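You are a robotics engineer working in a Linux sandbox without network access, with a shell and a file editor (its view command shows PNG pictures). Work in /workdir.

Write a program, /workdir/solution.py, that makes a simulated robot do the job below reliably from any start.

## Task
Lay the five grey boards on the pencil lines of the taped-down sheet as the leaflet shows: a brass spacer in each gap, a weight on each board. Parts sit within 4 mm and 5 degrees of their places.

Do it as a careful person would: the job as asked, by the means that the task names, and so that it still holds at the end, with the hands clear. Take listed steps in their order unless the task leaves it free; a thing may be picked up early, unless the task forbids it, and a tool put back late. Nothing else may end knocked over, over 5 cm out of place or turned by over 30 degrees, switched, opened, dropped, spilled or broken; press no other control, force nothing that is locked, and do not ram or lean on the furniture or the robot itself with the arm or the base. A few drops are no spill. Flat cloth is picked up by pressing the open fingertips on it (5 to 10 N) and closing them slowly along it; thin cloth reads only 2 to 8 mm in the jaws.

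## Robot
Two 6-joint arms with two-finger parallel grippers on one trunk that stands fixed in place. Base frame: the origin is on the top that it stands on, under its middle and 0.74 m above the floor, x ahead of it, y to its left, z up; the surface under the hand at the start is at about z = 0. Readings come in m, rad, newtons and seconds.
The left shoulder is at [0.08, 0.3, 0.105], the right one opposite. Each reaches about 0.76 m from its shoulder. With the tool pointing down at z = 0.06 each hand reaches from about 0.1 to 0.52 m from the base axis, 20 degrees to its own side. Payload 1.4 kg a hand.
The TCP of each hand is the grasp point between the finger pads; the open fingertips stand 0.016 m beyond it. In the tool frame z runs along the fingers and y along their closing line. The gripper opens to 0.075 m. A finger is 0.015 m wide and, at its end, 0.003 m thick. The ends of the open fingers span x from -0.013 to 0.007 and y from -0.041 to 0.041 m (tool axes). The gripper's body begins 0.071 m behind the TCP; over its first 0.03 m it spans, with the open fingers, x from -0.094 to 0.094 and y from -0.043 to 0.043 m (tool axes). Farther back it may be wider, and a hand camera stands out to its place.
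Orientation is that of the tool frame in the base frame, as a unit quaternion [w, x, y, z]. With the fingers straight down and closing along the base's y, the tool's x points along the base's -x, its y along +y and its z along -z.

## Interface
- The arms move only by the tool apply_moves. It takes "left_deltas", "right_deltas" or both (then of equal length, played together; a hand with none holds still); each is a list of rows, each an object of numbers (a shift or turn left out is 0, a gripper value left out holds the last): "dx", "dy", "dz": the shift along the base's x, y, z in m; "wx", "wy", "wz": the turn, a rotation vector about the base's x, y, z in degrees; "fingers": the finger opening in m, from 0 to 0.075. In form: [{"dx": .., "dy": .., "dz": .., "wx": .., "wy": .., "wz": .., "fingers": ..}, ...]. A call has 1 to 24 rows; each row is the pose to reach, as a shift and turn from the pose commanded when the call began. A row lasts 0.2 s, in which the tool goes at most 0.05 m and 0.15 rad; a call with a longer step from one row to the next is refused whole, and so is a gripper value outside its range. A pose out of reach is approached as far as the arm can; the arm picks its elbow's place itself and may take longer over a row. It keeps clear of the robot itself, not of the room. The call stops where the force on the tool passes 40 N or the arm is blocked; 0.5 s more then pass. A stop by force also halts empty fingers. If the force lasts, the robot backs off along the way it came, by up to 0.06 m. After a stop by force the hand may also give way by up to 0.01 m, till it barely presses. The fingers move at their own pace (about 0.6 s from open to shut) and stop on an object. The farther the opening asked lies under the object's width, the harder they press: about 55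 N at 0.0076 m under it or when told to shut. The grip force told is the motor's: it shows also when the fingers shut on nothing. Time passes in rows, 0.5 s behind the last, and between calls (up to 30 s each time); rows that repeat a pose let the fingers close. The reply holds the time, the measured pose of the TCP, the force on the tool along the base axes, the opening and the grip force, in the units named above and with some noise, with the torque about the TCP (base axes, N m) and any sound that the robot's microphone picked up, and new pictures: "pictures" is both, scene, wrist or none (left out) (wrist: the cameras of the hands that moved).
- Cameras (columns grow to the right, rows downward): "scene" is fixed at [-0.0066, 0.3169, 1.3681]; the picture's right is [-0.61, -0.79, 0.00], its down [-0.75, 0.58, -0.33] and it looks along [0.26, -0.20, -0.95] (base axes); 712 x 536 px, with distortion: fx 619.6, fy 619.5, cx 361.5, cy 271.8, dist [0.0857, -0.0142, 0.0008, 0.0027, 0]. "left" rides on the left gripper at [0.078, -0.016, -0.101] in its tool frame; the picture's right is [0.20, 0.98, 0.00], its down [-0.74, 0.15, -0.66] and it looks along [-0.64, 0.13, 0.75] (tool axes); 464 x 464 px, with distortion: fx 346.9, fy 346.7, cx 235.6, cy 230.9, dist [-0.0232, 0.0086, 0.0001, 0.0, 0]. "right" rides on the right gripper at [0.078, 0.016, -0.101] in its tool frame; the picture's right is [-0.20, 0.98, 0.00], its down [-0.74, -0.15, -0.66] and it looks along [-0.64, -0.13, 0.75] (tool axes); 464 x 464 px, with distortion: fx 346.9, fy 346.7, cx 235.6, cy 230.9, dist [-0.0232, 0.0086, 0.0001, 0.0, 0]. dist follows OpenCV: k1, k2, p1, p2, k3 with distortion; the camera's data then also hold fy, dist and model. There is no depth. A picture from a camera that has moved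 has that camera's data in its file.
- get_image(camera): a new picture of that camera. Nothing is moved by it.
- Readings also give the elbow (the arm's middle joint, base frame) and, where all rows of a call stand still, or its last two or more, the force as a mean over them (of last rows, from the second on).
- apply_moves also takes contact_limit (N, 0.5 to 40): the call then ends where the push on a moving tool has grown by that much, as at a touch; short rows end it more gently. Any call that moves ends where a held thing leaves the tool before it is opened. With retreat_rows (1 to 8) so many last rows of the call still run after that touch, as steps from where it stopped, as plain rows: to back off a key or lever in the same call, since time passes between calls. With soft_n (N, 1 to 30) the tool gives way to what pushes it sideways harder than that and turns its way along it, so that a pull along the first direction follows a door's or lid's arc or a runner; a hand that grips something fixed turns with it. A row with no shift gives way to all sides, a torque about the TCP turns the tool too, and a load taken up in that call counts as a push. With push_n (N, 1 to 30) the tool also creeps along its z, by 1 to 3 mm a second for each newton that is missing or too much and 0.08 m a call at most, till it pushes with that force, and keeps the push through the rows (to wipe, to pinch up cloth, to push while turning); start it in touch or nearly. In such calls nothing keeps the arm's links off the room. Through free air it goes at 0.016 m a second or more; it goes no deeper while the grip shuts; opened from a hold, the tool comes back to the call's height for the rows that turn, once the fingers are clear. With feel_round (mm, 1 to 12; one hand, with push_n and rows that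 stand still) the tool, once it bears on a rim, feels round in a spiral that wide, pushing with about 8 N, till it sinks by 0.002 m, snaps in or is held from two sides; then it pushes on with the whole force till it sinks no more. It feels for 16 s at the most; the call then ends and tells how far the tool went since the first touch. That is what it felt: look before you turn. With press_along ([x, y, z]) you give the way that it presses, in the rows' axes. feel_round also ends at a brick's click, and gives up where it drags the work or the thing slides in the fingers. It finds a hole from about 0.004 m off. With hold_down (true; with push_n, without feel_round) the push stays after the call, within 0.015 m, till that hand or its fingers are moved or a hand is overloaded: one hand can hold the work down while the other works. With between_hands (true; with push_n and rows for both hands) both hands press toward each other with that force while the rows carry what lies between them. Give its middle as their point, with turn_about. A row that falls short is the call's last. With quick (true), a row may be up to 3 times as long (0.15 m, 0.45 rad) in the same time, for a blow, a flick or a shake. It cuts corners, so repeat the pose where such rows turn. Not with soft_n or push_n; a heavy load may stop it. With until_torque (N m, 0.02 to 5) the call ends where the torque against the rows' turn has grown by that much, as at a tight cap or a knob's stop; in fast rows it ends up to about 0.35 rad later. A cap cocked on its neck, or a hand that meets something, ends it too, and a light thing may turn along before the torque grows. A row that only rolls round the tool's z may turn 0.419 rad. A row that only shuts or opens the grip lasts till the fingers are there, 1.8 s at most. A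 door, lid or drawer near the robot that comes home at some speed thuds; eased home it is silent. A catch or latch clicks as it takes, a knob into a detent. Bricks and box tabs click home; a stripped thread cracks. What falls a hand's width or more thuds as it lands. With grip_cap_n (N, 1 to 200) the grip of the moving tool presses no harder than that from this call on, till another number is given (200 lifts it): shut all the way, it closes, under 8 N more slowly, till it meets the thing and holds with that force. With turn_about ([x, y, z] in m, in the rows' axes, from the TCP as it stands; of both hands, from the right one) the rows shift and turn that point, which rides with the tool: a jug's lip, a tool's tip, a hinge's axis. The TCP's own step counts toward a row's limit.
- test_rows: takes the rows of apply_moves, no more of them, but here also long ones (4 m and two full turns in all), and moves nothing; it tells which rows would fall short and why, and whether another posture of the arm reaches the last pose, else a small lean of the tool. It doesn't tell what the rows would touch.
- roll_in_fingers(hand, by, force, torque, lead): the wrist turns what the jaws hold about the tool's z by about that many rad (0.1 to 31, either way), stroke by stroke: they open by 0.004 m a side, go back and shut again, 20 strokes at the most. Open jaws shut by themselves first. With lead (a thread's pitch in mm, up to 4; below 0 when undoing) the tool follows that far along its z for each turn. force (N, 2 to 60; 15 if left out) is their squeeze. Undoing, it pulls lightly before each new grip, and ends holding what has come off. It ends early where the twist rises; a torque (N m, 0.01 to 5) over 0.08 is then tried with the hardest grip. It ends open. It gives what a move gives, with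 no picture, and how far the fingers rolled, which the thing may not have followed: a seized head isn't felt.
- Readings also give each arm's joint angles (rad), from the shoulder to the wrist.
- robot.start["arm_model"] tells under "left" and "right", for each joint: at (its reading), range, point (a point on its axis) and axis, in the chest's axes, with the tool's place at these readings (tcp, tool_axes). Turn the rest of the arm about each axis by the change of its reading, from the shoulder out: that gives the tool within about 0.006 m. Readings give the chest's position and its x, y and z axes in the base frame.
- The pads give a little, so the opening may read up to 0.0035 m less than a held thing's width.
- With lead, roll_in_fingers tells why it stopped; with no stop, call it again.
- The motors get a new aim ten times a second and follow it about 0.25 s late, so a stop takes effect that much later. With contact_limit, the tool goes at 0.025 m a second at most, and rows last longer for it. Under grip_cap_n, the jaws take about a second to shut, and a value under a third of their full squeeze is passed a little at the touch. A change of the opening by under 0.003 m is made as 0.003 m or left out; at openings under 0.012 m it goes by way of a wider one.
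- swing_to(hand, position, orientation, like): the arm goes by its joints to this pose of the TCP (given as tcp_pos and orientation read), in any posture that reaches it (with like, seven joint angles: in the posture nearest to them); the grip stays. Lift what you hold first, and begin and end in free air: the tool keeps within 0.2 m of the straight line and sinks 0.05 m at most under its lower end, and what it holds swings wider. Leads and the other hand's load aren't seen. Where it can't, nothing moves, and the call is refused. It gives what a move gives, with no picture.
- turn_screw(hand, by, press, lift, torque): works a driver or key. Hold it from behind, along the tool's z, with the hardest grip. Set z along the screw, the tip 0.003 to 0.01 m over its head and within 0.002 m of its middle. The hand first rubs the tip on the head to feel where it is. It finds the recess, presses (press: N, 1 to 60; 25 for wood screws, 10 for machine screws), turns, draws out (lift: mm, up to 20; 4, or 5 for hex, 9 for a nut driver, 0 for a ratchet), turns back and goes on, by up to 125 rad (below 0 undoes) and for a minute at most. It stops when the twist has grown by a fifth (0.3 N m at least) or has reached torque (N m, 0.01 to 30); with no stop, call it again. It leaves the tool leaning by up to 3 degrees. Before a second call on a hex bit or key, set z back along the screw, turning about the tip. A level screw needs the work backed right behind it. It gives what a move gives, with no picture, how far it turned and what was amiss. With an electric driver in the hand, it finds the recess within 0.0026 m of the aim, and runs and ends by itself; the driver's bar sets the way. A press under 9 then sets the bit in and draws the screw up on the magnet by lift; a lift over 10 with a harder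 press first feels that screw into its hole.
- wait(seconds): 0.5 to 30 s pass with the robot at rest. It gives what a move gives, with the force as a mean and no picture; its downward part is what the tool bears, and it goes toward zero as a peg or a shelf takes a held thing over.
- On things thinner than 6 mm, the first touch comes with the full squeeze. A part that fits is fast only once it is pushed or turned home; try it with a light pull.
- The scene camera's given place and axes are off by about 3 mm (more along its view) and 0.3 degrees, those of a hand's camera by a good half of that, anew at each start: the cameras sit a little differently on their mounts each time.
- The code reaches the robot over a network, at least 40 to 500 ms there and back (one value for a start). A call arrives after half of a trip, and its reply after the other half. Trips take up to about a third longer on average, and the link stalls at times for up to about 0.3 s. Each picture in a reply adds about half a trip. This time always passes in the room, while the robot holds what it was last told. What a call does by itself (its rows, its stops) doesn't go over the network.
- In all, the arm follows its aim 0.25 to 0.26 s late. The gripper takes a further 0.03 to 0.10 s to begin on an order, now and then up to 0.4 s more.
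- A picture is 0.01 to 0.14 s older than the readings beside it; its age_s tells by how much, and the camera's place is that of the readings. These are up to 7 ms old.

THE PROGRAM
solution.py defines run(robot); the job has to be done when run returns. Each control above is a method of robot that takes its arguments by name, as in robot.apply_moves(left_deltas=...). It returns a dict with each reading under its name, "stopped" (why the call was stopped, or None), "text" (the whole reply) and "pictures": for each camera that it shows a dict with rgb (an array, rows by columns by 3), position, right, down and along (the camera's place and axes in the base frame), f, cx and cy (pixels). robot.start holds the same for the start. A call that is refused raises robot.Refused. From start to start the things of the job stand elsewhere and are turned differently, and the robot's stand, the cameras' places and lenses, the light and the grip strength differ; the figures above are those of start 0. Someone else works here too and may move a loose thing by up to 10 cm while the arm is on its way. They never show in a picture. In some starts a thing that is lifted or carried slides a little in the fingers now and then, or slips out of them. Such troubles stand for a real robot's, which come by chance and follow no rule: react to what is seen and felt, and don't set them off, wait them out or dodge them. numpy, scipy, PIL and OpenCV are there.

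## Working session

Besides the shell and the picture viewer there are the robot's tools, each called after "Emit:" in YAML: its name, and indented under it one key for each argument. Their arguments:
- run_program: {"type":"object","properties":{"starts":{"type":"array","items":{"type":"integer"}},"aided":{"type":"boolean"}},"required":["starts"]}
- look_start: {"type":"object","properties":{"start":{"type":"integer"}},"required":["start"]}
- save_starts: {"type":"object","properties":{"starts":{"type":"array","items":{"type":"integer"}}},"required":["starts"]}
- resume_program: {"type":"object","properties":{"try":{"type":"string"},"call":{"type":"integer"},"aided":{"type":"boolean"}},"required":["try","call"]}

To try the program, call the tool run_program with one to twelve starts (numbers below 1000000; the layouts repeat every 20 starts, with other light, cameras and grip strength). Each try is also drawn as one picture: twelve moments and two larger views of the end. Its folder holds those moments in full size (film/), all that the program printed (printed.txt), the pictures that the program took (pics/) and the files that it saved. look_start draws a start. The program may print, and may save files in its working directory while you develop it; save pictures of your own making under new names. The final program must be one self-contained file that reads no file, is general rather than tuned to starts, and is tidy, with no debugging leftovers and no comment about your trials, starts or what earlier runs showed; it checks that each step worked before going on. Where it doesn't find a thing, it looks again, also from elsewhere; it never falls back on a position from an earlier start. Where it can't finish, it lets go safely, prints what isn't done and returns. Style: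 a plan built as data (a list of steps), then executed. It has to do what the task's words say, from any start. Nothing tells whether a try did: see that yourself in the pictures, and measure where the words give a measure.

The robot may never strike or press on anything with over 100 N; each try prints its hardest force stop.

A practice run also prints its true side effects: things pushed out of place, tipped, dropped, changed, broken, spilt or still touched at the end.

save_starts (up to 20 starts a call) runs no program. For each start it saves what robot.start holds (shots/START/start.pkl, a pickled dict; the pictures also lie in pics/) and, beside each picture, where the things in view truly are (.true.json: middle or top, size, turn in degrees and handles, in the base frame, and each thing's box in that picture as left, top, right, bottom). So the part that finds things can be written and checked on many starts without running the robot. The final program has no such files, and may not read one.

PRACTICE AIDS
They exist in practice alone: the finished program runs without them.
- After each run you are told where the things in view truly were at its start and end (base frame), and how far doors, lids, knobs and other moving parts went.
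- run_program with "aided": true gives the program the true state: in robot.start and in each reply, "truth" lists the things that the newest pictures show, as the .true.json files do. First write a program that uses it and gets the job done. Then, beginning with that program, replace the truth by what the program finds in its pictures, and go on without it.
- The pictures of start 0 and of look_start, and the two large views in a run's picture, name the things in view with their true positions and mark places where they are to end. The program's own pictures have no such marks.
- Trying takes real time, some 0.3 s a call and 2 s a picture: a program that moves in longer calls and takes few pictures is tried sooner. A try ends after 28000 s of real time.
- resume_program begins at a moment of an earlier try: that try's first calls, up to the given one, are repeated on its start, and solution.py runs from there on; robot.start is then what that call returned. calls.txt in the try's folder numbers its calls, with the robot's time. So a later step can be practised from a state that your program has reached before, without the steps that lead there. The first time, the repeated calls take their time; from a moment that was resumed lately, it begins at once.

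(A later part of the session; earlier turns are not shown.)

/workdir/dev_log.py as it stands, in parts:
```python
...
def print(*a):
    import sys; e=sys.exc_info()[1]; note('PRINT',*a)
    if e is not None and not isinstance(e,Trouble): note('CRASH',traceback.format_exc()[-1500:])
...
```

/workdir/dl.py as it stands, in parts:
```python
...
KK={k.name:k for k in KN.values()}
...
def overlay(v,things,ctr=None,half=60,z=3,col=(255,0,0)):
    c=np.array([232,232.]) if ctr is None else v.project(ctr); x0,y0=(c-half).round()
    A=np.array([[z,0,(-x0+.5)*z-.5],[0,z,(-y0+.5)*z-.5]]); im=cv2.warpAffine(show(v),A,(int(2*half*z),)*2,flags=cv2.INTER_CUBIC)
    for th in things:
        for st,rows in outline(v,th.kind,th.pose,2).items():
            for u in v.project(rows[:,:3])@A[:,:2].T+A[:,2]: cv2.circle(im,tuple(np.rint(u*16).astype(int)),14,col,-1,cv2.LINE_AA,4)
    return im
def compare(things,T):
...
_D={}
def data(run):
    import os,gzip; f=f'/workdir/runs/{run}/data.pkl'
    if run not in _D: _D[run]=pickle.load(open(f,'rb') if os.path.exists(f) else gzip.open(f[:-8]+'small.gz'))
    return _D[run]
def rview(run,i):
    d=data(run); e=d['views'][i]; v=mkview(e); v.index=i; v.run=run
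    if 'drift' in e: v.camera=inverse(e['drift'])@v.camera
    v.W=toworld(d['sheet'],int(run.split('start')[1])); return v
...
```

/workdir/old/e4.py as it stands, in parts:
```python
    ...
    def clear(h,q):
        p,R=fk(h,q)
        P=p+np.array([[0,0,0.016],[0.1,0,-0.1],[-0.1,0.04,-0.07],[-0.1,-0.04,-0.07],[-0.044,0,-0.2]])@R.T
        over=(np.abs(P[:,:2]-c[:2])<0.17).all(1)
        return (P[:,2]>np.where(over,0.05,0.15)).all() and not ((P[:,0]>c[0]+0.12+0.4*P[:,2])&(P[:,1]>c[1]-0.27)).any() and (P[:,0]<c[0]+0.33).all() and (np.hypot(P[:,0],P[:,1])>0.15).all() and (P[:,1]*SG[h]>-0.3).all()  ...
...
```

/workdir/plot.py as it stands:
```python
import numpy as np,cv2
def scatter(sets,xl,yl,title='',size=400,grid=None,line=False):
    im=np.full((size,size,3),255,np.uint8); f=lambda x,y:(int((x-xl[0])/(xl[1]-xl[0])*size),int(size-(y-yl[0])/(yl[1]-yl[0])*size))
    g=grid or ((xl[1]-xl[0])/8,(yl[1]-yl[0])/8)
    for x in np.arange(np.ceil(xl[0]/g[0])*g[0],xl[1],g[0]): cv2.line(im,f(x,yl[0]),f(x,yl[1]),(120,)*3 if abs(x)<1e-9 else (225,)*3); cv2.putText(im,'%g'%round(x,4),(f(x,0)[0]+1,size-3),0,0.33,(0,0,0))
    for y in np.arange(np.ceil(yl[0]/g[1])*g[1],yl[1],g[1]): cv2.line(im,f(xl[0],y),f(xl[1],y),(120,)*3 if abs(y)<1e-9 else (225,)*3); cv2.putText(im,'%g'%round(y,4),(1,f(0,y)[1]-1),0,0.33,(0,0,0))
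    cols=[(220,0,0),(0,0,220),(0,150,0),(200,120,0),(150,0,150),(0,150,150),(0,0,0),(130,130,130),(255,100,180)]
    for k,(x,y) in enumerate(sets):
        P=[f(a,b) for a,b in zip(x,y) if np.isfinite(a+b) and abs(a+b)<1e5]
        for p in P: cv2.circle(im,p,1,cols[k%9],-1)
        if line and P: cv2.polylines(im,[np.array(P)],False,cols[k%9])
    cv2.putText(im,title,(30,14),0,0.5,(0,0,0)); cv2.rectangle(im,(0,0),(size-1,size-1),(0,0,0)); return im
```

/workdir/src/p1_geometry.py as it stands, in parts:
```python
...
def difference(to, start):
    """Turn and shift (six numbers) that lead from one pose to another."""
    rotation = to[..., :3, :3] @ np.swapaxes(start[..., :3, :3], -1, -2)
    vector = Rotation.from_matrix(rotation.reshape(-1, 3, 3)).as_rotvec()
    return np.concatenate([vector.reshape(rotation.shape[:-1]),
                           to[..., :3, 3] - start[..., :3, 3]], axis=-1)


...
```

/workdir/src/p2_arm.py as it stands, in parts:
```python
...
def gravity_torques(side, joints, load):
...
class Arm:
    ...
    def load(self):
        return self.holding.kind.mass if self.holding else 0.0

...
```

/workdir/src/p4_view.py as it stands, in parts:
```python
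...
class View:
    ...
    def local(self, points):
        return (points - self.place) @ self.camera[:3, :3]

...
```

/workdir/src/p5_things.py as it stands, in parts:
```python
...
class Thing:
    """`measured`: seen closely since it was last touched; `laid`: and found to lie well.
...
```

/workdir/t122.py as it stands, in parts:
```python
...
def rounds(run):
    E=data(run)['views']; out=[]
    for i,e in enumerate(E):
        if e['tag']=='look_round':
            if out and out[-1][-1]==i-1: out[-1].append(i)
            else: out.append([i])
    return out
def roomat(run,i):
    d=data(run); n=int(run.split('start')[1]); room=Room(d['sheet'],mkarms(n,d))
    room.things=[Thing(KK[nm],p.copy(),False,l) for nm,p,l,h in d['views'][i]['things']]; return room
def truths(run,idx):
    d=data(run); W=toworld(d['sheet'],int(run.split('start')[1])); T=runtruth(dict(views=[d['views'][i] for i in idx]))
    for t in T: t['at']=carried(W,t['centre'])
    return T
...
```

```bash
cd /workdir && for s in 208 237 260 225 249; do echo "== $s"; python ev.py 034_start$s | sed -e 's/the left arm stopped short (dropped)//g' -e 's/=> \([0-9.]*\) \[[^]]*\] \[[^]]*\]/=>\1/g' | grep -E "DROP|fallen|!|END" | cut -c1-600; done
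```

```text
== 208
168 lowaR: Lc11t10w50 l58(.93,2mm,0°) w49.7 <181 TEXT None heard: thud 0.0748 0.0745> !PRINT DROP 8 ! NOWAY left [-9.9 27.6 68.0 71.2 69.2 -57.9] [18.7 10.8 98.9 44.9 116.7 39.6] NOWAY left [-9.9 27.6 68.0 71.2 69.2 -57.9] [18.2 28.2 62.5 81.5 96.2 32.5] NOWAY left [-9.9 27.6 68.0 71.2 69.2 -57.9] [23.0 10.3 91.6 60.4 106.6 37.7] stock17
216 lowaL: Lc12t56w50 l70(.01,0mm,0°) !the long wall is not where it was thought to be stock16
228 lowaL: Lc13t20w50 l76(.89,1mm,0°) w49.4 !PRINT DROP 2 ! stock16
255 lowaL: Lc29t31w50 l83(.93,1mm,0°) !the fingers did not get hold of the long wall stock16
277 lowaL: Lc25t22w50 l89(.91,1mm,0°) !the fingers did not get hold of the long wall stock16
338 shwaF: Lc57t10w50 l105(.95,1mm,0°) w49.4 <349 TEXT None heard: thud 0.0751 0.0745> !PRINT DROP 15 ! stock16
410 shwaN: Lc11t0w50 l123(.94,1mm,1°) w49.7 !PRINT DROP 5 ! stock16 !PRINT fallen short wall [348.8 271.3 19.0] t20
463 REVIEW stock16 flagged !PRINT All steps are done. END 141 views
== 237
138 laweM: Rc3t37w18 l52(.91,2mm,2°) w17.1 p54(.82,0mm,1°) !the right hand is held up by something p55(.81,1mm,1°) p56(.81,0mm,1°) put stock14 l61(.89,1mm,0°) =>0.74
206 lowaR: Lc10t10w50 l69(.87,2mm,0°) w49.4 <216 TEXT None heard: thud 0.0749 0.0749> !PRINT DROP 8 ! NOWAY left [-21.5 11.2 44.5 83.4 85.3 -20.3] [-10.2 -8.7 109.9 56.8 104.6 36.6] NOWAY left [-21.5 11.2 44.5 83.4 85.3 -20.3] [-7.2 9.7 86.1 72.5 94.5 30.8] NOWAY left [-21.5 11.2 44.5 83.4 85.3 -20.3] [-12.4 5.9 102.0 60.1 94.0 27.6] NOWAY left [-21.5 11.2 44.5 83.4 85.3 -20.3] [-13.8 5.3 102.9 58.7 90.0 5.9] NOWAY left [-21.5 11.2 44.5 83.4 85.3 -20.3] [-13.6 -17.0 116.7 53.3 92.9 8.3] NOWAY left [-21.5 11.2 44.5 83.4 85.3 -20.3] [-7.8 -12.6 113.4 53.5 97.8 19.3] NOWAY left [-21.5 11.2 44.5 8
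217 lowaR: Lc13t48w50 l71(.00,0mm,0°) !the long wall is not where it was thought to be stock14 !PRINT fallen long wall [377.4 496.2 15.6] t20
227 lowaR: Lc13t22w50 l76(.60,2mm,1°) !the left fingers met something stock14 !PRINT fallen long wall [377.3 496.4 16.2] t20
248 lowaR: Lc13t22w50 l82(.81,1mm,0°) !the left hand is held up by something stock14 !PRINT fallen long wall [377.0 496.7 16.0] t20
268 lowaR: Lc14t27w50 l88(.66,1mm,0°) !the left hand is held up by something stock14 !PRINT fallen long wall [376.8 496.9 16.0] t20
288 lowaR: Lc15t27w50 l94(.79,1mm,0°) !the left hand is held up by something stock14 !PRINT fallen long wall [376.9 496.8 16.0] t20
308 lowaR: Lc16t35w50 l100(.81,1mm,0°) !the left hand is held up by something stock14 !PRINT fallen long wall [377.4 496.1 15.8] t20
328 lowaR: Lc18t22w50 l106(.82,1mm,0°) !the left fingers met something stock14 !PRINT fallen long wall [376.8 496.3 15.9] t20
349 lowaR: Lc13t20w50 l112(.71,1mm,0°) !the left fingers met something stock14 !PRINT fallen long wall [376.9 496.2 16.3] t20
370 lowaR: Lc16t22w50 l118(.56,1mm,1°) !the left hand is held up by something stock14 !PRINT fallen long wall [376.8 496.6 15.9] t20
390 lowaR: Lc17t35w50 l124(.80,1mm,0°) !the left hand is held up by something stock14 !PRINT fallen long wall [377.1 496.6 15.8] t20
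408 lowaR: Lc20t27w50 l129(.77,1mm,1°) !the left fingers met something stock14 !PRINT fallen long wall [377.0 496.5 16.0] t20
429 lowaR: Lc19t35w50 l135(.65,0mm,0°) !the left hand is held up by something !too many tries to lay long wall (right). !lay long wall (right), lay long wall (left), lay short wall (far), lay END 137 views
== 260
184 lowaR: Lc11t10w50 l66(.93,3mm,0°) w49.3 !PRINT DROP 6 ! NOWAY left [-8.5 13.1 48.9 69.3 86.4 -6.4] [5.0 22.6 69.3 76.0 95.1 28.4] stock15
203 lowaR: Lc12t56w50 l71(.00,0mm,0°) !the long wall is not where it was thought to be stock14
239 lowaL: Lc21t23w50 l83(.88,1mm,0°) !the left fingers met something stock14
259 lowaL: Lc21t15w50 l89(.90,2mm,0°) !the fingers did not get hold of the long wall stock14
281 lowaL: Lc25t15w50 l95(.89,1mm,0°) !the fingers did not get hold of the long wall stock14
301 lowaL: Lc23t23w50 l101(.94,1mm,0°) !the fingers did not get hold of the long wall stock14
321 lowaL: Lc24t32w50 l107(.84,2mm,0°) w49.3 !PRINT DROP 0 ! stock14
341 lowaL: Lc27t14w50 l113(.94,1mm,0°) !the fingers did not get hold of the long wall stock14
361 lowaL: Lc29t23w50 l119(.92,1mm,0°) w49.3 <372 STOP stopped in row 7 (left hand): the held thing left the tool; the commanded pose is now the measured one st> !the left arm stopped short (stopped in row 7 (left hand): the held thi NOWAY left [-6.6 34.9 51.3 80.5 91.2 7.3] [-31.2 26.7 77.7 57.3 70.3 -49.6] NOWAY left [-6.6 34.9 51.3 80.5 91.2 7.3] [-21.7 9.8 91.4 53.4 79.7 -22.4] NOWAY left [-6.6 34.9 51.3 80.5 91.2 7.3] [-24.6 3.5 107.1 33.2 73.5 -22.7] NOWAY left [-6.6 34.9 51.3 80.5 91.2 7.3] [-33.2 21.8 82.6 54.7 57.2 -58.2] NOWAY left [-6.6 34.9 51.3 80.5 91.2 7.3] [-27.7 33.4 64.8 71.8
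377 lowaL: Lc18t60w50 l123(.00,0mm,0°) !the long wall is not where it was thought to be stock14
389 lowaL: Lc34t22w50 l129(.93,2mm,0°) w49.4 <400 STOP stopped in row 9 (left hand): the held thing left the tool; the commanded pose is now the measured one st> !the left arm stopped short (stopped in row 9 (left hand): the held thi stock15
409 lowaL: Lc21t77w50 l135(.00,0mm,0°) !the long wall is not where it was thought to be stock14
444 shwaF: Lc49t10w50 l147(.94,1mm,0°) w49.3 <455 TEXT None heard: thud 0.075 0.0746> !PRINT DROP 5 ! stock14 !PRINT fallen short wall [330.1 250.0 16.5] t19
490 shwaN: Lc13t19w50 l159(.95,1mm,0°) w49.6 !PRINT DROP 4 ! stock14
556 REVIEW stock14 flagged !PRINT All steps are done. END 181 views
== 225
201 lowaR: Lc14t20w50 l68(.94,1mm,0°) w49.3 <211 TEXT None heard: thud 0.075 0.075> !PRINT DROP 7 ! NOWAY left [-30.5 4.6 97.3 55.7 76.8 -26.3] [-41.7 47.1 42.5 67.0 58.9 -48.4] NOWAY left [-30.5 4.6 97.3 55.7 76.8 -26.3] [-41.2 44.8 46.5 66.3 58.1 -50.5] stock16
218 lowaR: Lc17t62w50 l73(.00,0mm,0°) !the long wall is not where it was thought to be stock15
257 lowaL: Lc12t20w50 l85(.92,2mm,0°) w49.6 <268 TEXT None heard: thud 0.0745 0.075> !PRINT DROP 8 ! stock15
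304 shwaF: Lc33t10w50 l97(.92,2mm,0°) w49.8 !PRINT DROP 4 ! NOWAY left [-9.4 -12.0 112.3 62.3 107.4 46.3] [-43.2 18.5 86.5 65.8 82.4 -34.4] NOWAY left [-9.4 -12.0 112.3 62.3 107.4 46.3] [-36.6 26.4 63.9 78.5 90.4 9.3] stock16
352 shwaN: Lc11t35w50 l108(.00,0mm,0°) !the short wall is not where it was thought to be stock15
364 shwaN: Lc12t0w50 l114(.93,1mm,0°) w49.6 !PRINT DROP 6 ! stock15 !PRINT fallen short wall [343.9 360.6 16.3] t1
412 REVIEW stock15 flagged !PRINT All steps are done. END 130 views
== 249
172 lowaR: Lc11t10w50 l61(.86,1mm,0°) w49.3 !PRINT DROP 2 ! stock13
213 lowaL: Lc12t10w50 l72(.91,1mm,0°) w49.3 <225 TEXT None heard: thud 0.075 0.075> !PRINT DROP 10 ! stock13 l79(.89,1mm,1°) =>0.37
247 shwaF: Lc29t10w50 l81(.91,1mm,0°) w49.6 !PRINT DROP 9 ! stock13 l89(.83,0mm,1°) =>0.32
306 shwaN: Lc12t14w50 l97(.92,1mm,0°) w49.6 !PRINT DROP 0 ! stock13
358 REVIEW stock13 flagged !PRINT All steps are done. END 116 views
```

```bash
cd /workdir && python ev.py 034_start215 | sed -e 's/the left arm stopped short (dropped)//g' -e 's/=> \([0-9.]*\) \[[^]]*\] \[[^]]*\]/=>\1/g' | cut -c1-500 | head -24; ls -la runs/034*/data.pkl
```

```text
 stock14
109 flboM: Rc25t12w2 l48(.72,2mm,1°) w2.0 put l50(.87,5mm,1°) =>1.15
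134 flboM: l52(.89,0mm,0°) pushL[010]t4 l54(.69,1mm,1°) =>0.40
152 flboM: l56(.66,1mm,1°) pushL[0-10]t14 l58(.68,2mm,0°) =>0.46
168 flboM: l60(.79,0mm,0°) pushL[010]t0 l62(.64,0mm,1°) =>0.15
184 laweM: Rc4t16w18 l64(.78,2mm,2°) w16.8 p66(.74,0mm,0°) p67(.70,0mm,0°) put l68(.82,0mm,1°) =>0.08
210 lowaR: Lc11t10w50 l70(.92,0mm,0°) w49.6 <221 TEXT None heard: thud 0.0744 0.0748> !PRINT DROP 8 ! stock14
228 lowaR: Lc13t56w50 l75(.00,0mm,0°) !the long wall is not where it was thought to be stock14 !PRINT fallen long wall [460.1 342.5 15.2] t20
240 lowaR: Lc13t28w50 l81(.77,1mm,0°) !the left fingers met something stock14 !PRINT fallen long wall [460.0 341.4 15.4] t20
261 lowaR: Lc13t22w50 l87(.69,0mm,0°) !the left fingers met something stock14 !PRINT fallen long wall [459.8 341.9 15.8] t20
282 lowaR: Lc14t20w50 l93(.78,2mm,0°) !the left fingers met something stock14 !PRINT fallen long wall [459.7 341.5 15.9] t20
303 lowaR: Lc14t22w50 l99(.80,1mm,1°) !the left fingers met something stock13 !PRINT fallen long wall [460.2 342.1 15.2] t20
324 lowaR: Lc17t20w50 l105(.72,1mm,0°) !the left fingers met something stock13 !PRINT fallen long wall [459.7 342.2 15.4] t20
345 lowaR: Lc17t36w50 l111(.82,0mm,0°) !the left hand is held up by something stock13 !PRINT fallen long wall [460.1 342.2 15.2] t20
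365 lowaR: Lc20t28w50 l117(.66,1mm,0°) !the left hand is held up by something stock13 !PRINT fallen long wall [459.9 341.6 15.2] t20
385 lowaR: Lc19t28w50 l123(.69,1mm,0°) !the left fingers met something stock14 !PRINT fallen long wall [460.2 342.1 15.1] t20 !PRINT fallen short wall [318.2 305.1 22.9] t7
406 lowaR: Lc19t22w50 l129(.69,1mm,0°) !the left fingers met something stock13 !PRINT fallen long wall [460.2 341.5 15.3] t20
427 lowaR: Lc22t22w50 l135(.68,1mm,0°) w49.2 p137(.71,4mm,5°) p138(.81,1mm,0°) put l139(.75,2mm,1°) =>0.73
453 lowaL: Lc14t30w50 l141(.90,1mm,0°) w49.2 <464 TEXT None heard: thud 0.0752 0.0748> !PRINT DROP 8 ! stock15 !PRINT fallen long wall [373.7 143.8 12.7] t0 l148(.61,1mm,1°) =>0.90
486 lowaL: Lc26t10w50 l150(.76,1mm,1°) w49.2 p152(.70,1mm,0°) p153(.64,0mm,0°) put l154(.85,1mm,2°) =>0.23
509 shwaF: Lc74t20w50 l156(.55,3mm,0°) w49.2 p158(.59,2mm,2°) p159(.56,0mm,0°) put l160(.71,2mm,1°) =>0.26
532 shwaF: Lc80t30w50 l162(.87,0mm,0°) w49.6 p164(.51,2mm,2°) p165(.54,0mm,0°) put l166(.75,1mm,1°) =>0.75
557 shwaN: Lc12t10w50 l168(.93,1mm,1°) w49.6 !PRINT DROP 8 ! stock14 l175(.01,0mm,0°) !the long wall is not where it was thought to be stock14 stock15 !PRINT fallen long wall [470.7 49.4 12.8] t0
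620 lowaL: Lc65t10w50 l189(.79,1mm,1°) w49.2 p191(.67,0mm,1°) p192(.61,0mm,0°) put l193(.75,1mm,2°) =>0.63
-rw-r--r-- 1 agent agent  47921964 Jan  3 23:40 runs/034_start208/data.pkl
-rw-r--r-- 1 agent agent 279891959 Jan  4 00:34 runs/034_start215/data.pkl
-rw-r--r-- 1 agent agent  45311430 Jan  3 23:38 runs/034_start225/data.pkl
-rw-r--r-- 1 agent agent  39179472 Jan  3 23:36 runs/034_start237/data.pkl
-rw-r--r-- 1 agent agent  37121231 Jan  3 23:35 runs/034_start249/data.pkl
-rw-r--r-- 1 agent agent  61046884 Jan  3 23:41 runs/034_start260/data.pkl
```

```bash
cd /workdir && export OMP_NUM_THREADS=1 && cat t86.py; cat > t124.py <<'EOF'
# t124.py run:view ... : whole views with the things known at the time (or after the fit)
from dl import *
import dl
ims=[]
for a in sys.argv[1:]:
    run,i=a.split(':'); run=run if 'start' in run else sorted(glob.glob(f'runs/*_start{run}'))[-1][5:]; i=int(i)
    if run not in dl._D: dl._D.clear()
    v=rview(run,i); E=data(run)['views']; j=i
    while j+1<len(E) and E[j]['tag']==E[i]['tag'] and all(np.allclose(a[1],b[1]) for a,b in zip(E[j]['things'],E[i]['things'])) and len(E[j]['things'])==len(E[i]['things']): j+=1
    th=[Thing(KK[n],p) for n,p,l,h in E[j]['things']]; th=[t for t in th if v.local(t.middle)[2]>.05]
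    im=overlay(v,th,None,232,1); cv2.putText(im,a,(5,18),0,.6,(0,0,255),2); ims.append(im[:380])
ims+=[0*ims[0]]*(-len(ims)%4*(len(ims)>4))
cv2.imwrite('v/a.png',np.vstack([np.hstack(ims[k:k+4]) for k in range(0,len(ims),4)])[...,::-1])
EOF
python t124.py 237:76 237:77 237:79 237:80 208:83 208:84 260:89 260:90
```

```text
from dl import *
run=sys.argv[1]; d=data(run); ims=[]
for i in map(int,sys.argv[2:]):
    f=next(f for f in d['fits'] if i in f[2]); th=Thing(KK[f[1]],f[4]); row=[]
    for k in f[2]:
        v=rview(run,k); row.append(overlay(v,[th],th.middle,90,2)); t=truething(v,th.kind,th.middle)
    if t: print(i,'fit',(bbmid(th)*1e3).round(1),'yaw %.0f'%(np.arctan2(th.pose[1,0],th.pose[0,0])/DEG),'tilt %.0f'%(np.arccos(th.pose[2,2])/DEG),'true',(bbmid(t)*1e3).round(1),t.t['yaw'],t.t['tilt'])
    ims.append(np.vstack(row))
cv2.imwrite('v/a.png',np.hstack(ims)[...,::-1])
```

View /workdir/v/a.png

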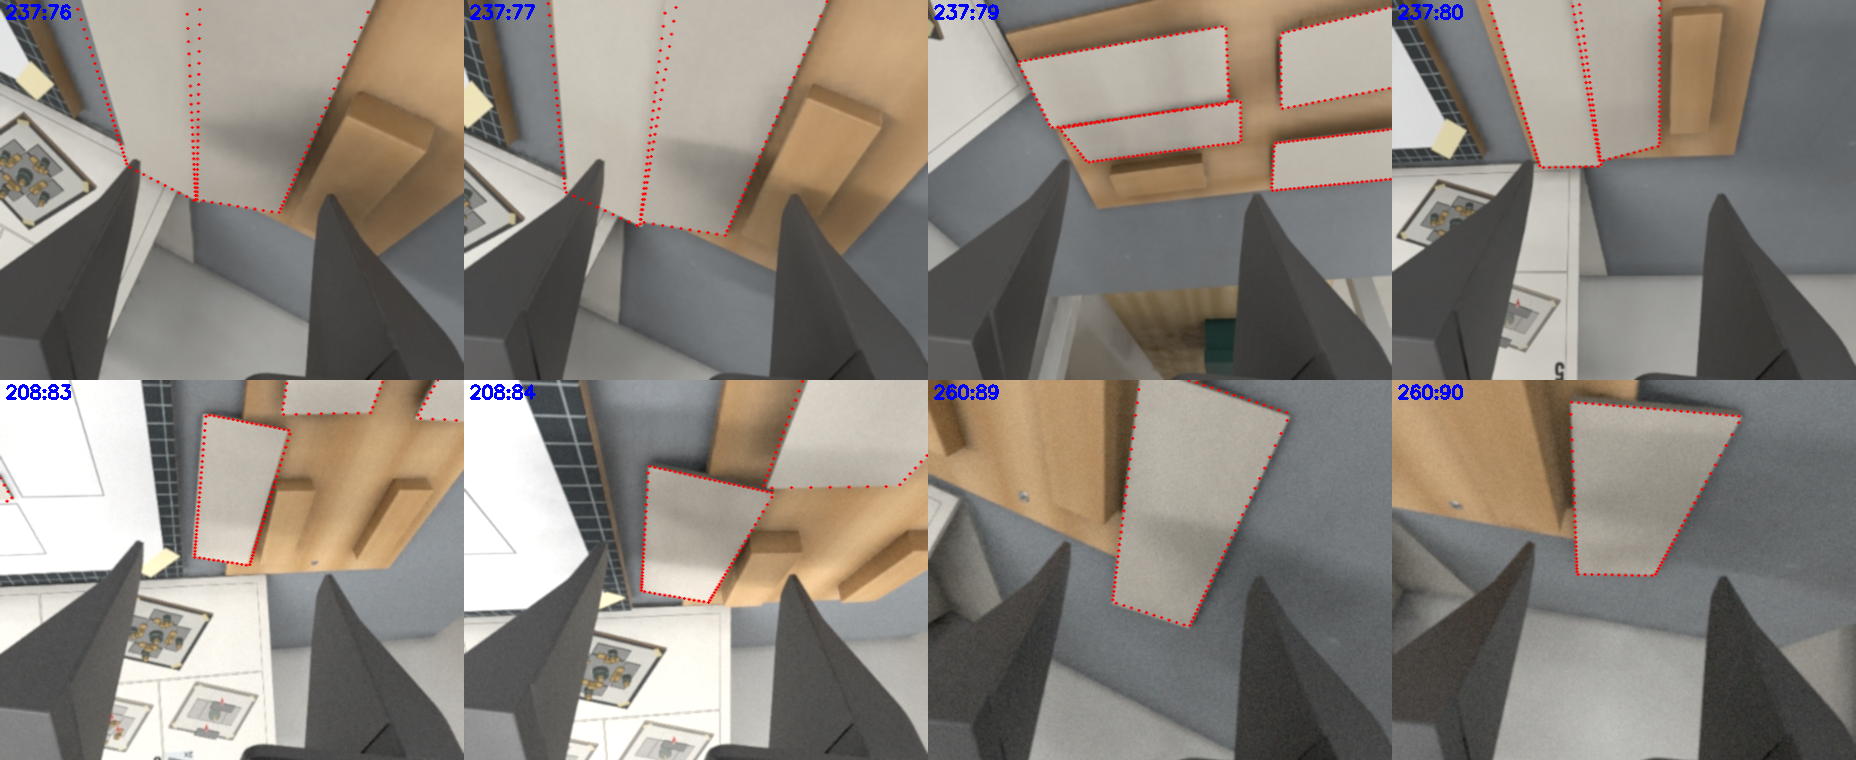

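```bash
cd /workdir && export OMP_NUM_THREADS=1 && python ev.py 034_start215 600 1300 | sed -e 's/the left arm stopped short (dropped)//g' -e 's/=> \([0-9.]*\) \[[^]]*\] \[[^]]*\]/=>\1/g' | cut -c1-330 | head -14; python t124.py 215:148 215:156 215:157 215:160 215:170 215:172 215:175 215:189; cat > t125.py <<'EOF'
from t122 import *
import dl
for run in sys.argv[1:]:
    idx=rounds(run)[0]; room=roomat(run,idx[-1]+1); print(run,len(room.things),compare(room.things,truths(run,idx))); dl._D.clear()
EOF
python t125.py 034_start{208,225,249,215}
```

```text
 stock14 stock15 !PRINT fallen long wall [470.7 49.4 12.8] t0
620 lowaL: Lc65t10w50 l189(.79,1mm,1°) w49.2 p191(.67,0mm,1°) p192(.61,0mm,0°) put l193(.75,1mm,2°) =>0.63
645 shwaN: Lc19t10w50 l195(.50,2mm,2°) <654 STOP stopped in row 3 (left hand): the held thing left the tool; the commanded pose is now the measured one st> !the left arm stopped short (stopped in row 3 (left hand): the held thi stock14 l202(.73,4mm,6°) =>1.11
676 lowaL: l204(.70,1mm,1°) pushL[100]t20 l206(.78,4mm,2°) =>2.07
692 lowaL: l208(.91,2mm,2°) pushL[-100]t4 l210(.76,2mm,1°) =>1.04
707 lowaL: Lc26t0w50 l212(.77,2mm,2°) w49.2 p214(.72,0mm,0°) p215(.77,0mm,0°) put l216(.60,2mm,2°) =>0.81
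730 shwaN: Lc13t1w50 l218(.95,1mm,0°) w49.6 p220(.51,1mm,0°) p221(.79,0mm,0°) put l222(.71,1mm,0°) =>0.30
751 REVIEW stock14 flagged 7 8 l229(.00,0mm,0°) !the short wall is not where it was thought to be stock13 l237(.57,0mm,1°) =>0.23 stock13 stock13 stock13 !no short wall was found stock13 l314(.76,1mm,1°) =>0.74 stock13 stock13 stock13 !no short wall was found stock13 l394(.65,1mm,1°) =>0.21 l396(.68,2mm,1°) =>0.71 stock13 stock1
1252 shwaF: Lc62t20w50 l445(.84,3mm,0°) w49.2 p447(.66,1mm,1°) p448(.64,0mm,0°) put l449(.83,1mm,0°) =>0.39 stock13
034_start208 16 spacer [ 2.1 -3.7 -3.2] 2 0; EXTRA long wall [ -73. -517.   19.]; EXTRA floor board [-114.  465.    7.]
034_start225 15 spacer [ 2.7  2.3 -2.9] 1 0; EXTRA floor board [142. 785.  57.]
034_start249 13 MISS small iron weight [0.13, -0.348, 0.022]
034_start215 14 small weight [ 3.6  0.3 -1.9] 0 0
```

View /workdir/v/a.png

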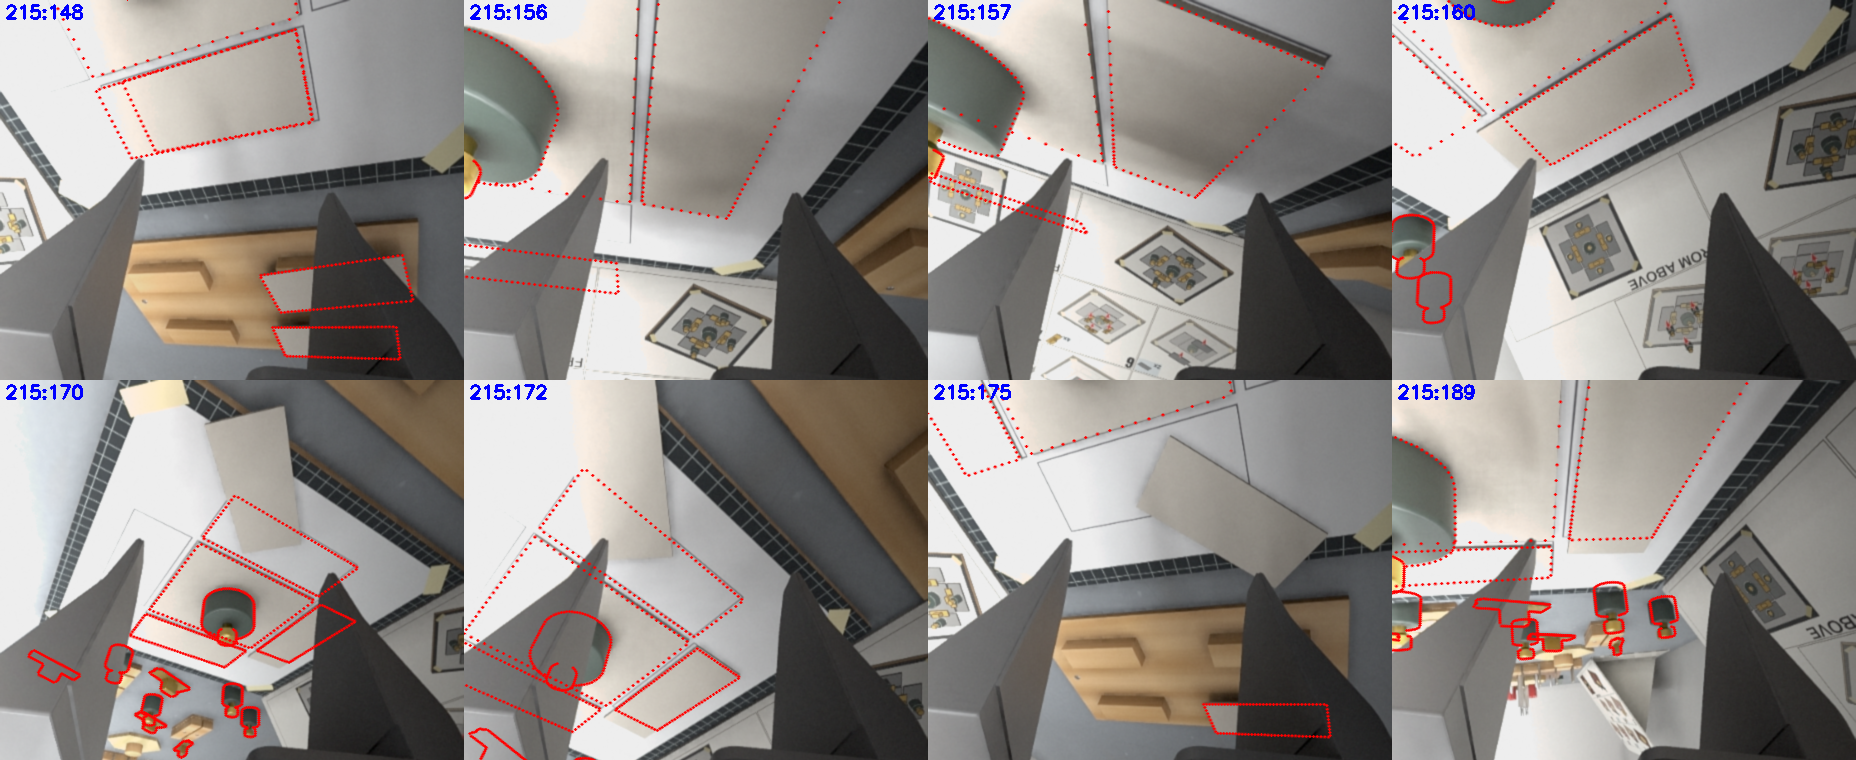

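```bash
cd /workdir && export OMP_NUM_THREADS=1 && python ev.py 034_start237 138 205 | cut -c1-400; cat > t126.py <<'EOF'
from dl import *
run,a,b=sys.argv[1],int(sys.argv[2]),int(sys.argv[3]); d=data(run)
for e in d['ease']:
    if a<=e[-1]<=b: print(e[-1],e[0],e[1],e[2],'goal',(e[5][:3,3]*1e3).round(),'miss',(difference(e[6],e[5])[3:]*1e3).round(1),'j',np.degrees(e[8]).round(),'lack',((e[7]-e[8])*1e3).round(),'trim',(e[10]*1e3).round())
EOF
python t126.py 034_start237 138 165; grep -n "" runs/034_start208/calls.txt | sed -n 262,266p | cut -c1-300; cat src/p1_geometry.py | sed -n 1,45p
```

```text
 l50(.89,1mm,0°) => 0.22 [0.8 0.4 0.1] [0.2 -0.0 -0.0]
138 laweM: Rc3t37w18 l52(.91,2mm,2°) w17.1 p54(.82,0mm,1°) !the right hand is held up by something p55(.81,1mm,1°) p56(.81,0mm,1°) put stock14 l61(.89,1mm,0°) => 0.74 [-2.3 -1.9 0.1] [-0.2 0.6 -1.3]
184 laweM: Lc1t9w18 l63(.85,0mm,2°) w17.1 p65(.86,1mm,1°) p66(.86,0mm,0°) put
145 right pick 0.0 goal [ 498. -235.   57.] miss [ 1.6  0.2 -0.4] j [  3.  20. 102.  28.  71. -25.] lack [-1. -6.  6.  0. -3. -0.] trim [ 0.  0. -0. -0.  0. -0.]
146 right pick 0.0 goal [ 505. -230.   46.] miss [ 0.2 -0.2 -0.7] j [  4.  22. 102.  26.  71. -24.] lack [ 1. -4.  5. -4.  2. -1.] trim [-0. -3.  3.  0. -2. -0.]
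148 right pick 0.43 goal [ 505. -230.   68.] miss [-7.6 -1.1 -6.1] j [  4.  21.  98.  33.  71. -24.] lack [  2.  -8.   1. -34.   3.   2.] trim [-0. -3.  3.  0. -2. -0.]
152 right put 0.43 goal [285. 206.  68.] miss [-3.1 -5.5 -2.9] j [66. 40. 68. 39. 92.  6.] lack [  0.  -9.  19. -49.   5.   0.] trim [-0. -2.  2.  0. -1. -0.]
153 right put 0.43 goal [285. 206.  68.] miss [-2.2 -4.9 -2.2] j [66. 39. 70. 37. 92.  6.] lack [ -0.   4.  -7. -17.  -2.  -0.] trim [ -0.  -7.  13. -29.   2.   0.]
154 right put 0.43 goal [285. 206.  68.] miss [-3.  -2.1 -0.2] j [66. 39. 70. 37. 92.  6.] lack [ -3.   4.  -2. -13.  -2.  -1.] trim [ -0.  -4.   9. -30.   1.  -0.]
155 right put 0.43 goal [285. 206.  68.] miss [-1.2 -3.8 -3.8] j [66. 39. 70. 36. 92.  6.] lack [  1.   3. -14.  -3.   1.   4.] trim [ -2.  -2.   8. -30.   0.  -1.]
159 right put 0.43 goal [284. 206.  67.] miss [-4.5 -6.2 -5.6] j [66. 41. 68. 40. 92.  6.] lack [ -2.  -7.   6. -39.   3.  -2.] trim [0. 0. 0. 0. 0. 0.]
160 right put 0.43 goal [284. 206.  67.] miss [-0.7 -2.2 -1.3] j [66. 41. 67. 39. 92.  6.] lack [  1.  -7.  14. -25.   4.   2.] trim [ -1.  -4.   4. -24.   2.  -1.]
161 right put 0.43 goal [284. 206.  67.] miss [-1.8 -4.5 -4.2] j [66. 40. 69. 38. 92.  6.] lack [  0.   2. -12.  -8.   2.   2.] trim [ -0.  -8.  12. -30.   4.  -0.]
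162 right put 0.43 goal [284. 206.  67.] miss [-0.8 -2.   1.5] j [66. 40. 68. 38. 92.  6.] lack [ -0.   2.   7. -18.  -1.  -1.] trim [  0.  -7.   5. -30.   5.   1.]
164 right put 0.43 goal [285. 206.  57.] miss [-1.5 -1.5  1.6] j [66. 41. 68. 38. 92.  6.] lack [-1.  5. -1. -9. -1. -1.] trim [ -0.  -6.   9. -30.   4.   0.]
262:262 684.3 s apply_moves
263:263 687.5 s apply_moves
264:264 690.3 s apply_moves
265:265 693.3 s apply_moves
266:266 699.5 s apply_moves
"""Lay out the five boards of a box on the pencil lines, with spacers and weights.

The arms are first calibrated on the pencil lines, the table is surveyed with the hand
cameras, and then the leaflet's steps (see PLAN) are done and checked one by one.
All lengths are in metres and all poses are 4 x 4 matrices in the table's frame.
"""
import copy
import itertools
from collections import Counter
from contextlib import suppress
from dataclasses import dataclass
from functools import cached_property

import cv2
import numpy as np
from scipy import ndimage
from scipy.spatial import KDTree
from scipy.spatial.transform import Rotation

X, Y, Z = np.eye(3)
DEG, MM = np.pi / 180, 1e-3
DOWN = np.diag([-1.0, 1.0, -1.0])


class Trouble(Exception):
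    """Something did not work as it was meant to."""


class NoWay(Trouble):
    """A move was not begun, as it would touch something."""


MISHAPS = (Trouble, ValueError, IndexError, cv2.error)  # odd pictures can upset the reckoning


# ---------------------------------------------------------------- poses

def turn(vector):
    """Rotation matrices of rotation vectors."""
    vector = np.array(vector, float)
    return Rotation.from_rotvec(vector.reshape(-1, 3)).as_matrix().reshape(vector.shape + (3,))


def about(axis, angle):
    return turn(np.multiply.outer(angle, axis))
```

```bash
cd /workdir && export OMP_NUM_THREADS=1 && cat > t127.py <<'EOF'
from dl import *
import gzip,os
for f in sorted(glob.glob('runs/0[23][49]_start*/small.gz')):
    d=pickle.load(gzip.open(f)); out=[]
    for nm,side in(('left',1),('right',-1)):
        T=[];S=[]
        for e in d['ease'] or []:
            if e[0]==nm and e[1]=='put' and e[4]==8 and e[2]>.1:
                T.append(gravity_torques(side,e[8],0)-gravity_torques(side,e[8],e[2])); S.append(e[9]-e[8])
        if T:
            T=np.array(T);S=np.array(S); out.append(f"{nm[0]}{len(T)} maxT {np.abs(T).max(0)[1:5].round(1)} k {((T*T).sum(0)/(T*S).sum(0))[1:5].round()}")
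    print(f[5:17],*out)
EOF
python t127.py 2>/dev/null
```

```text
029_start162 l5 maxT [0.6 0.5 0.1 0.1] k [103.  54.  20.   8.] r12 maxT [2.2 1.5 0.5 0.1] k [75. 88. 10.  8.]
029_start164 l4 maxT [0.7 0.5 0.1 0.1] k [73. 58. 12. 13.] r10 maxT [1.7 1.1 0.2 0.1] k [81. 77. 11.  9.]
029_start165 l13 maxT [1.2 1.3 0.3 0.1] k [73. 78.  9. 12.] r3 maxT [0.9 0.6 0.2 0. ] k [102.  36.  14.   2.]
029_start166 l7 maxT [0.4 0.5 0.1 0.1] k [-33.  24.   4.  14.] r9 maxT [2.  1.6 0.6 0.1] k [80. 72. 11. 10.]
029_start167 l5 maxT [0.6 0.5 0.1 0. ] k [ 48. 131.   8.   3.] r10 maxT [2.3 1.6 0.5 0. ] k [91. 76. 10.  6.]
029_start169
029_start170
029_start171 l3 maxT [1.2 1.1 0.1 0. ] k [85. 72.  5. 14.]
029_start173 l7 maxT [1.2 0.9 0.2 0.5] k [109.  48.   8.  10.] r2 maxT [0.9 0.6 0.2 0. ] k [ 58. 593.   8.   2.]
029_start174 l11 maxT [1.4 1.1 0.1 0.1] k [68. 82.  7. 10.] r7 maxT [0.8 0.5 0.1 0. ] k [ 59. 149.  10.  14.]
029_start178 r12 maxT [1.8 1.3 0.2 0.1] k [71. 98. 11. 13.]
034_start208 r3 maxT [1.9 1.4 0.3 0. ] k [ 70. 111.   9.   8.]
034_start215 r4 maxT [1.9 1.2 0.1 0.4] k [72. 81.  8. 10.]
034_start225 l6 maxT [1.2 1.4 0.3 0.4] k [73. 74. 10. 10.]
034_start237 l2 maxT [0.9 1.1 0.  0. ] k [74. 73. -9. 23.] r8 maxT [2.2 1.5 0.4 0. ] k [ 67. 139.   8.   2.]
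034_start249 r4 maxT [1.9 1.2 0.2 0. ] k [90. 71.  8.  1.]
034_start260 r4 maxT [1.9 1.3 0.2 0. ] k [78. 86. 11.  2.]
```

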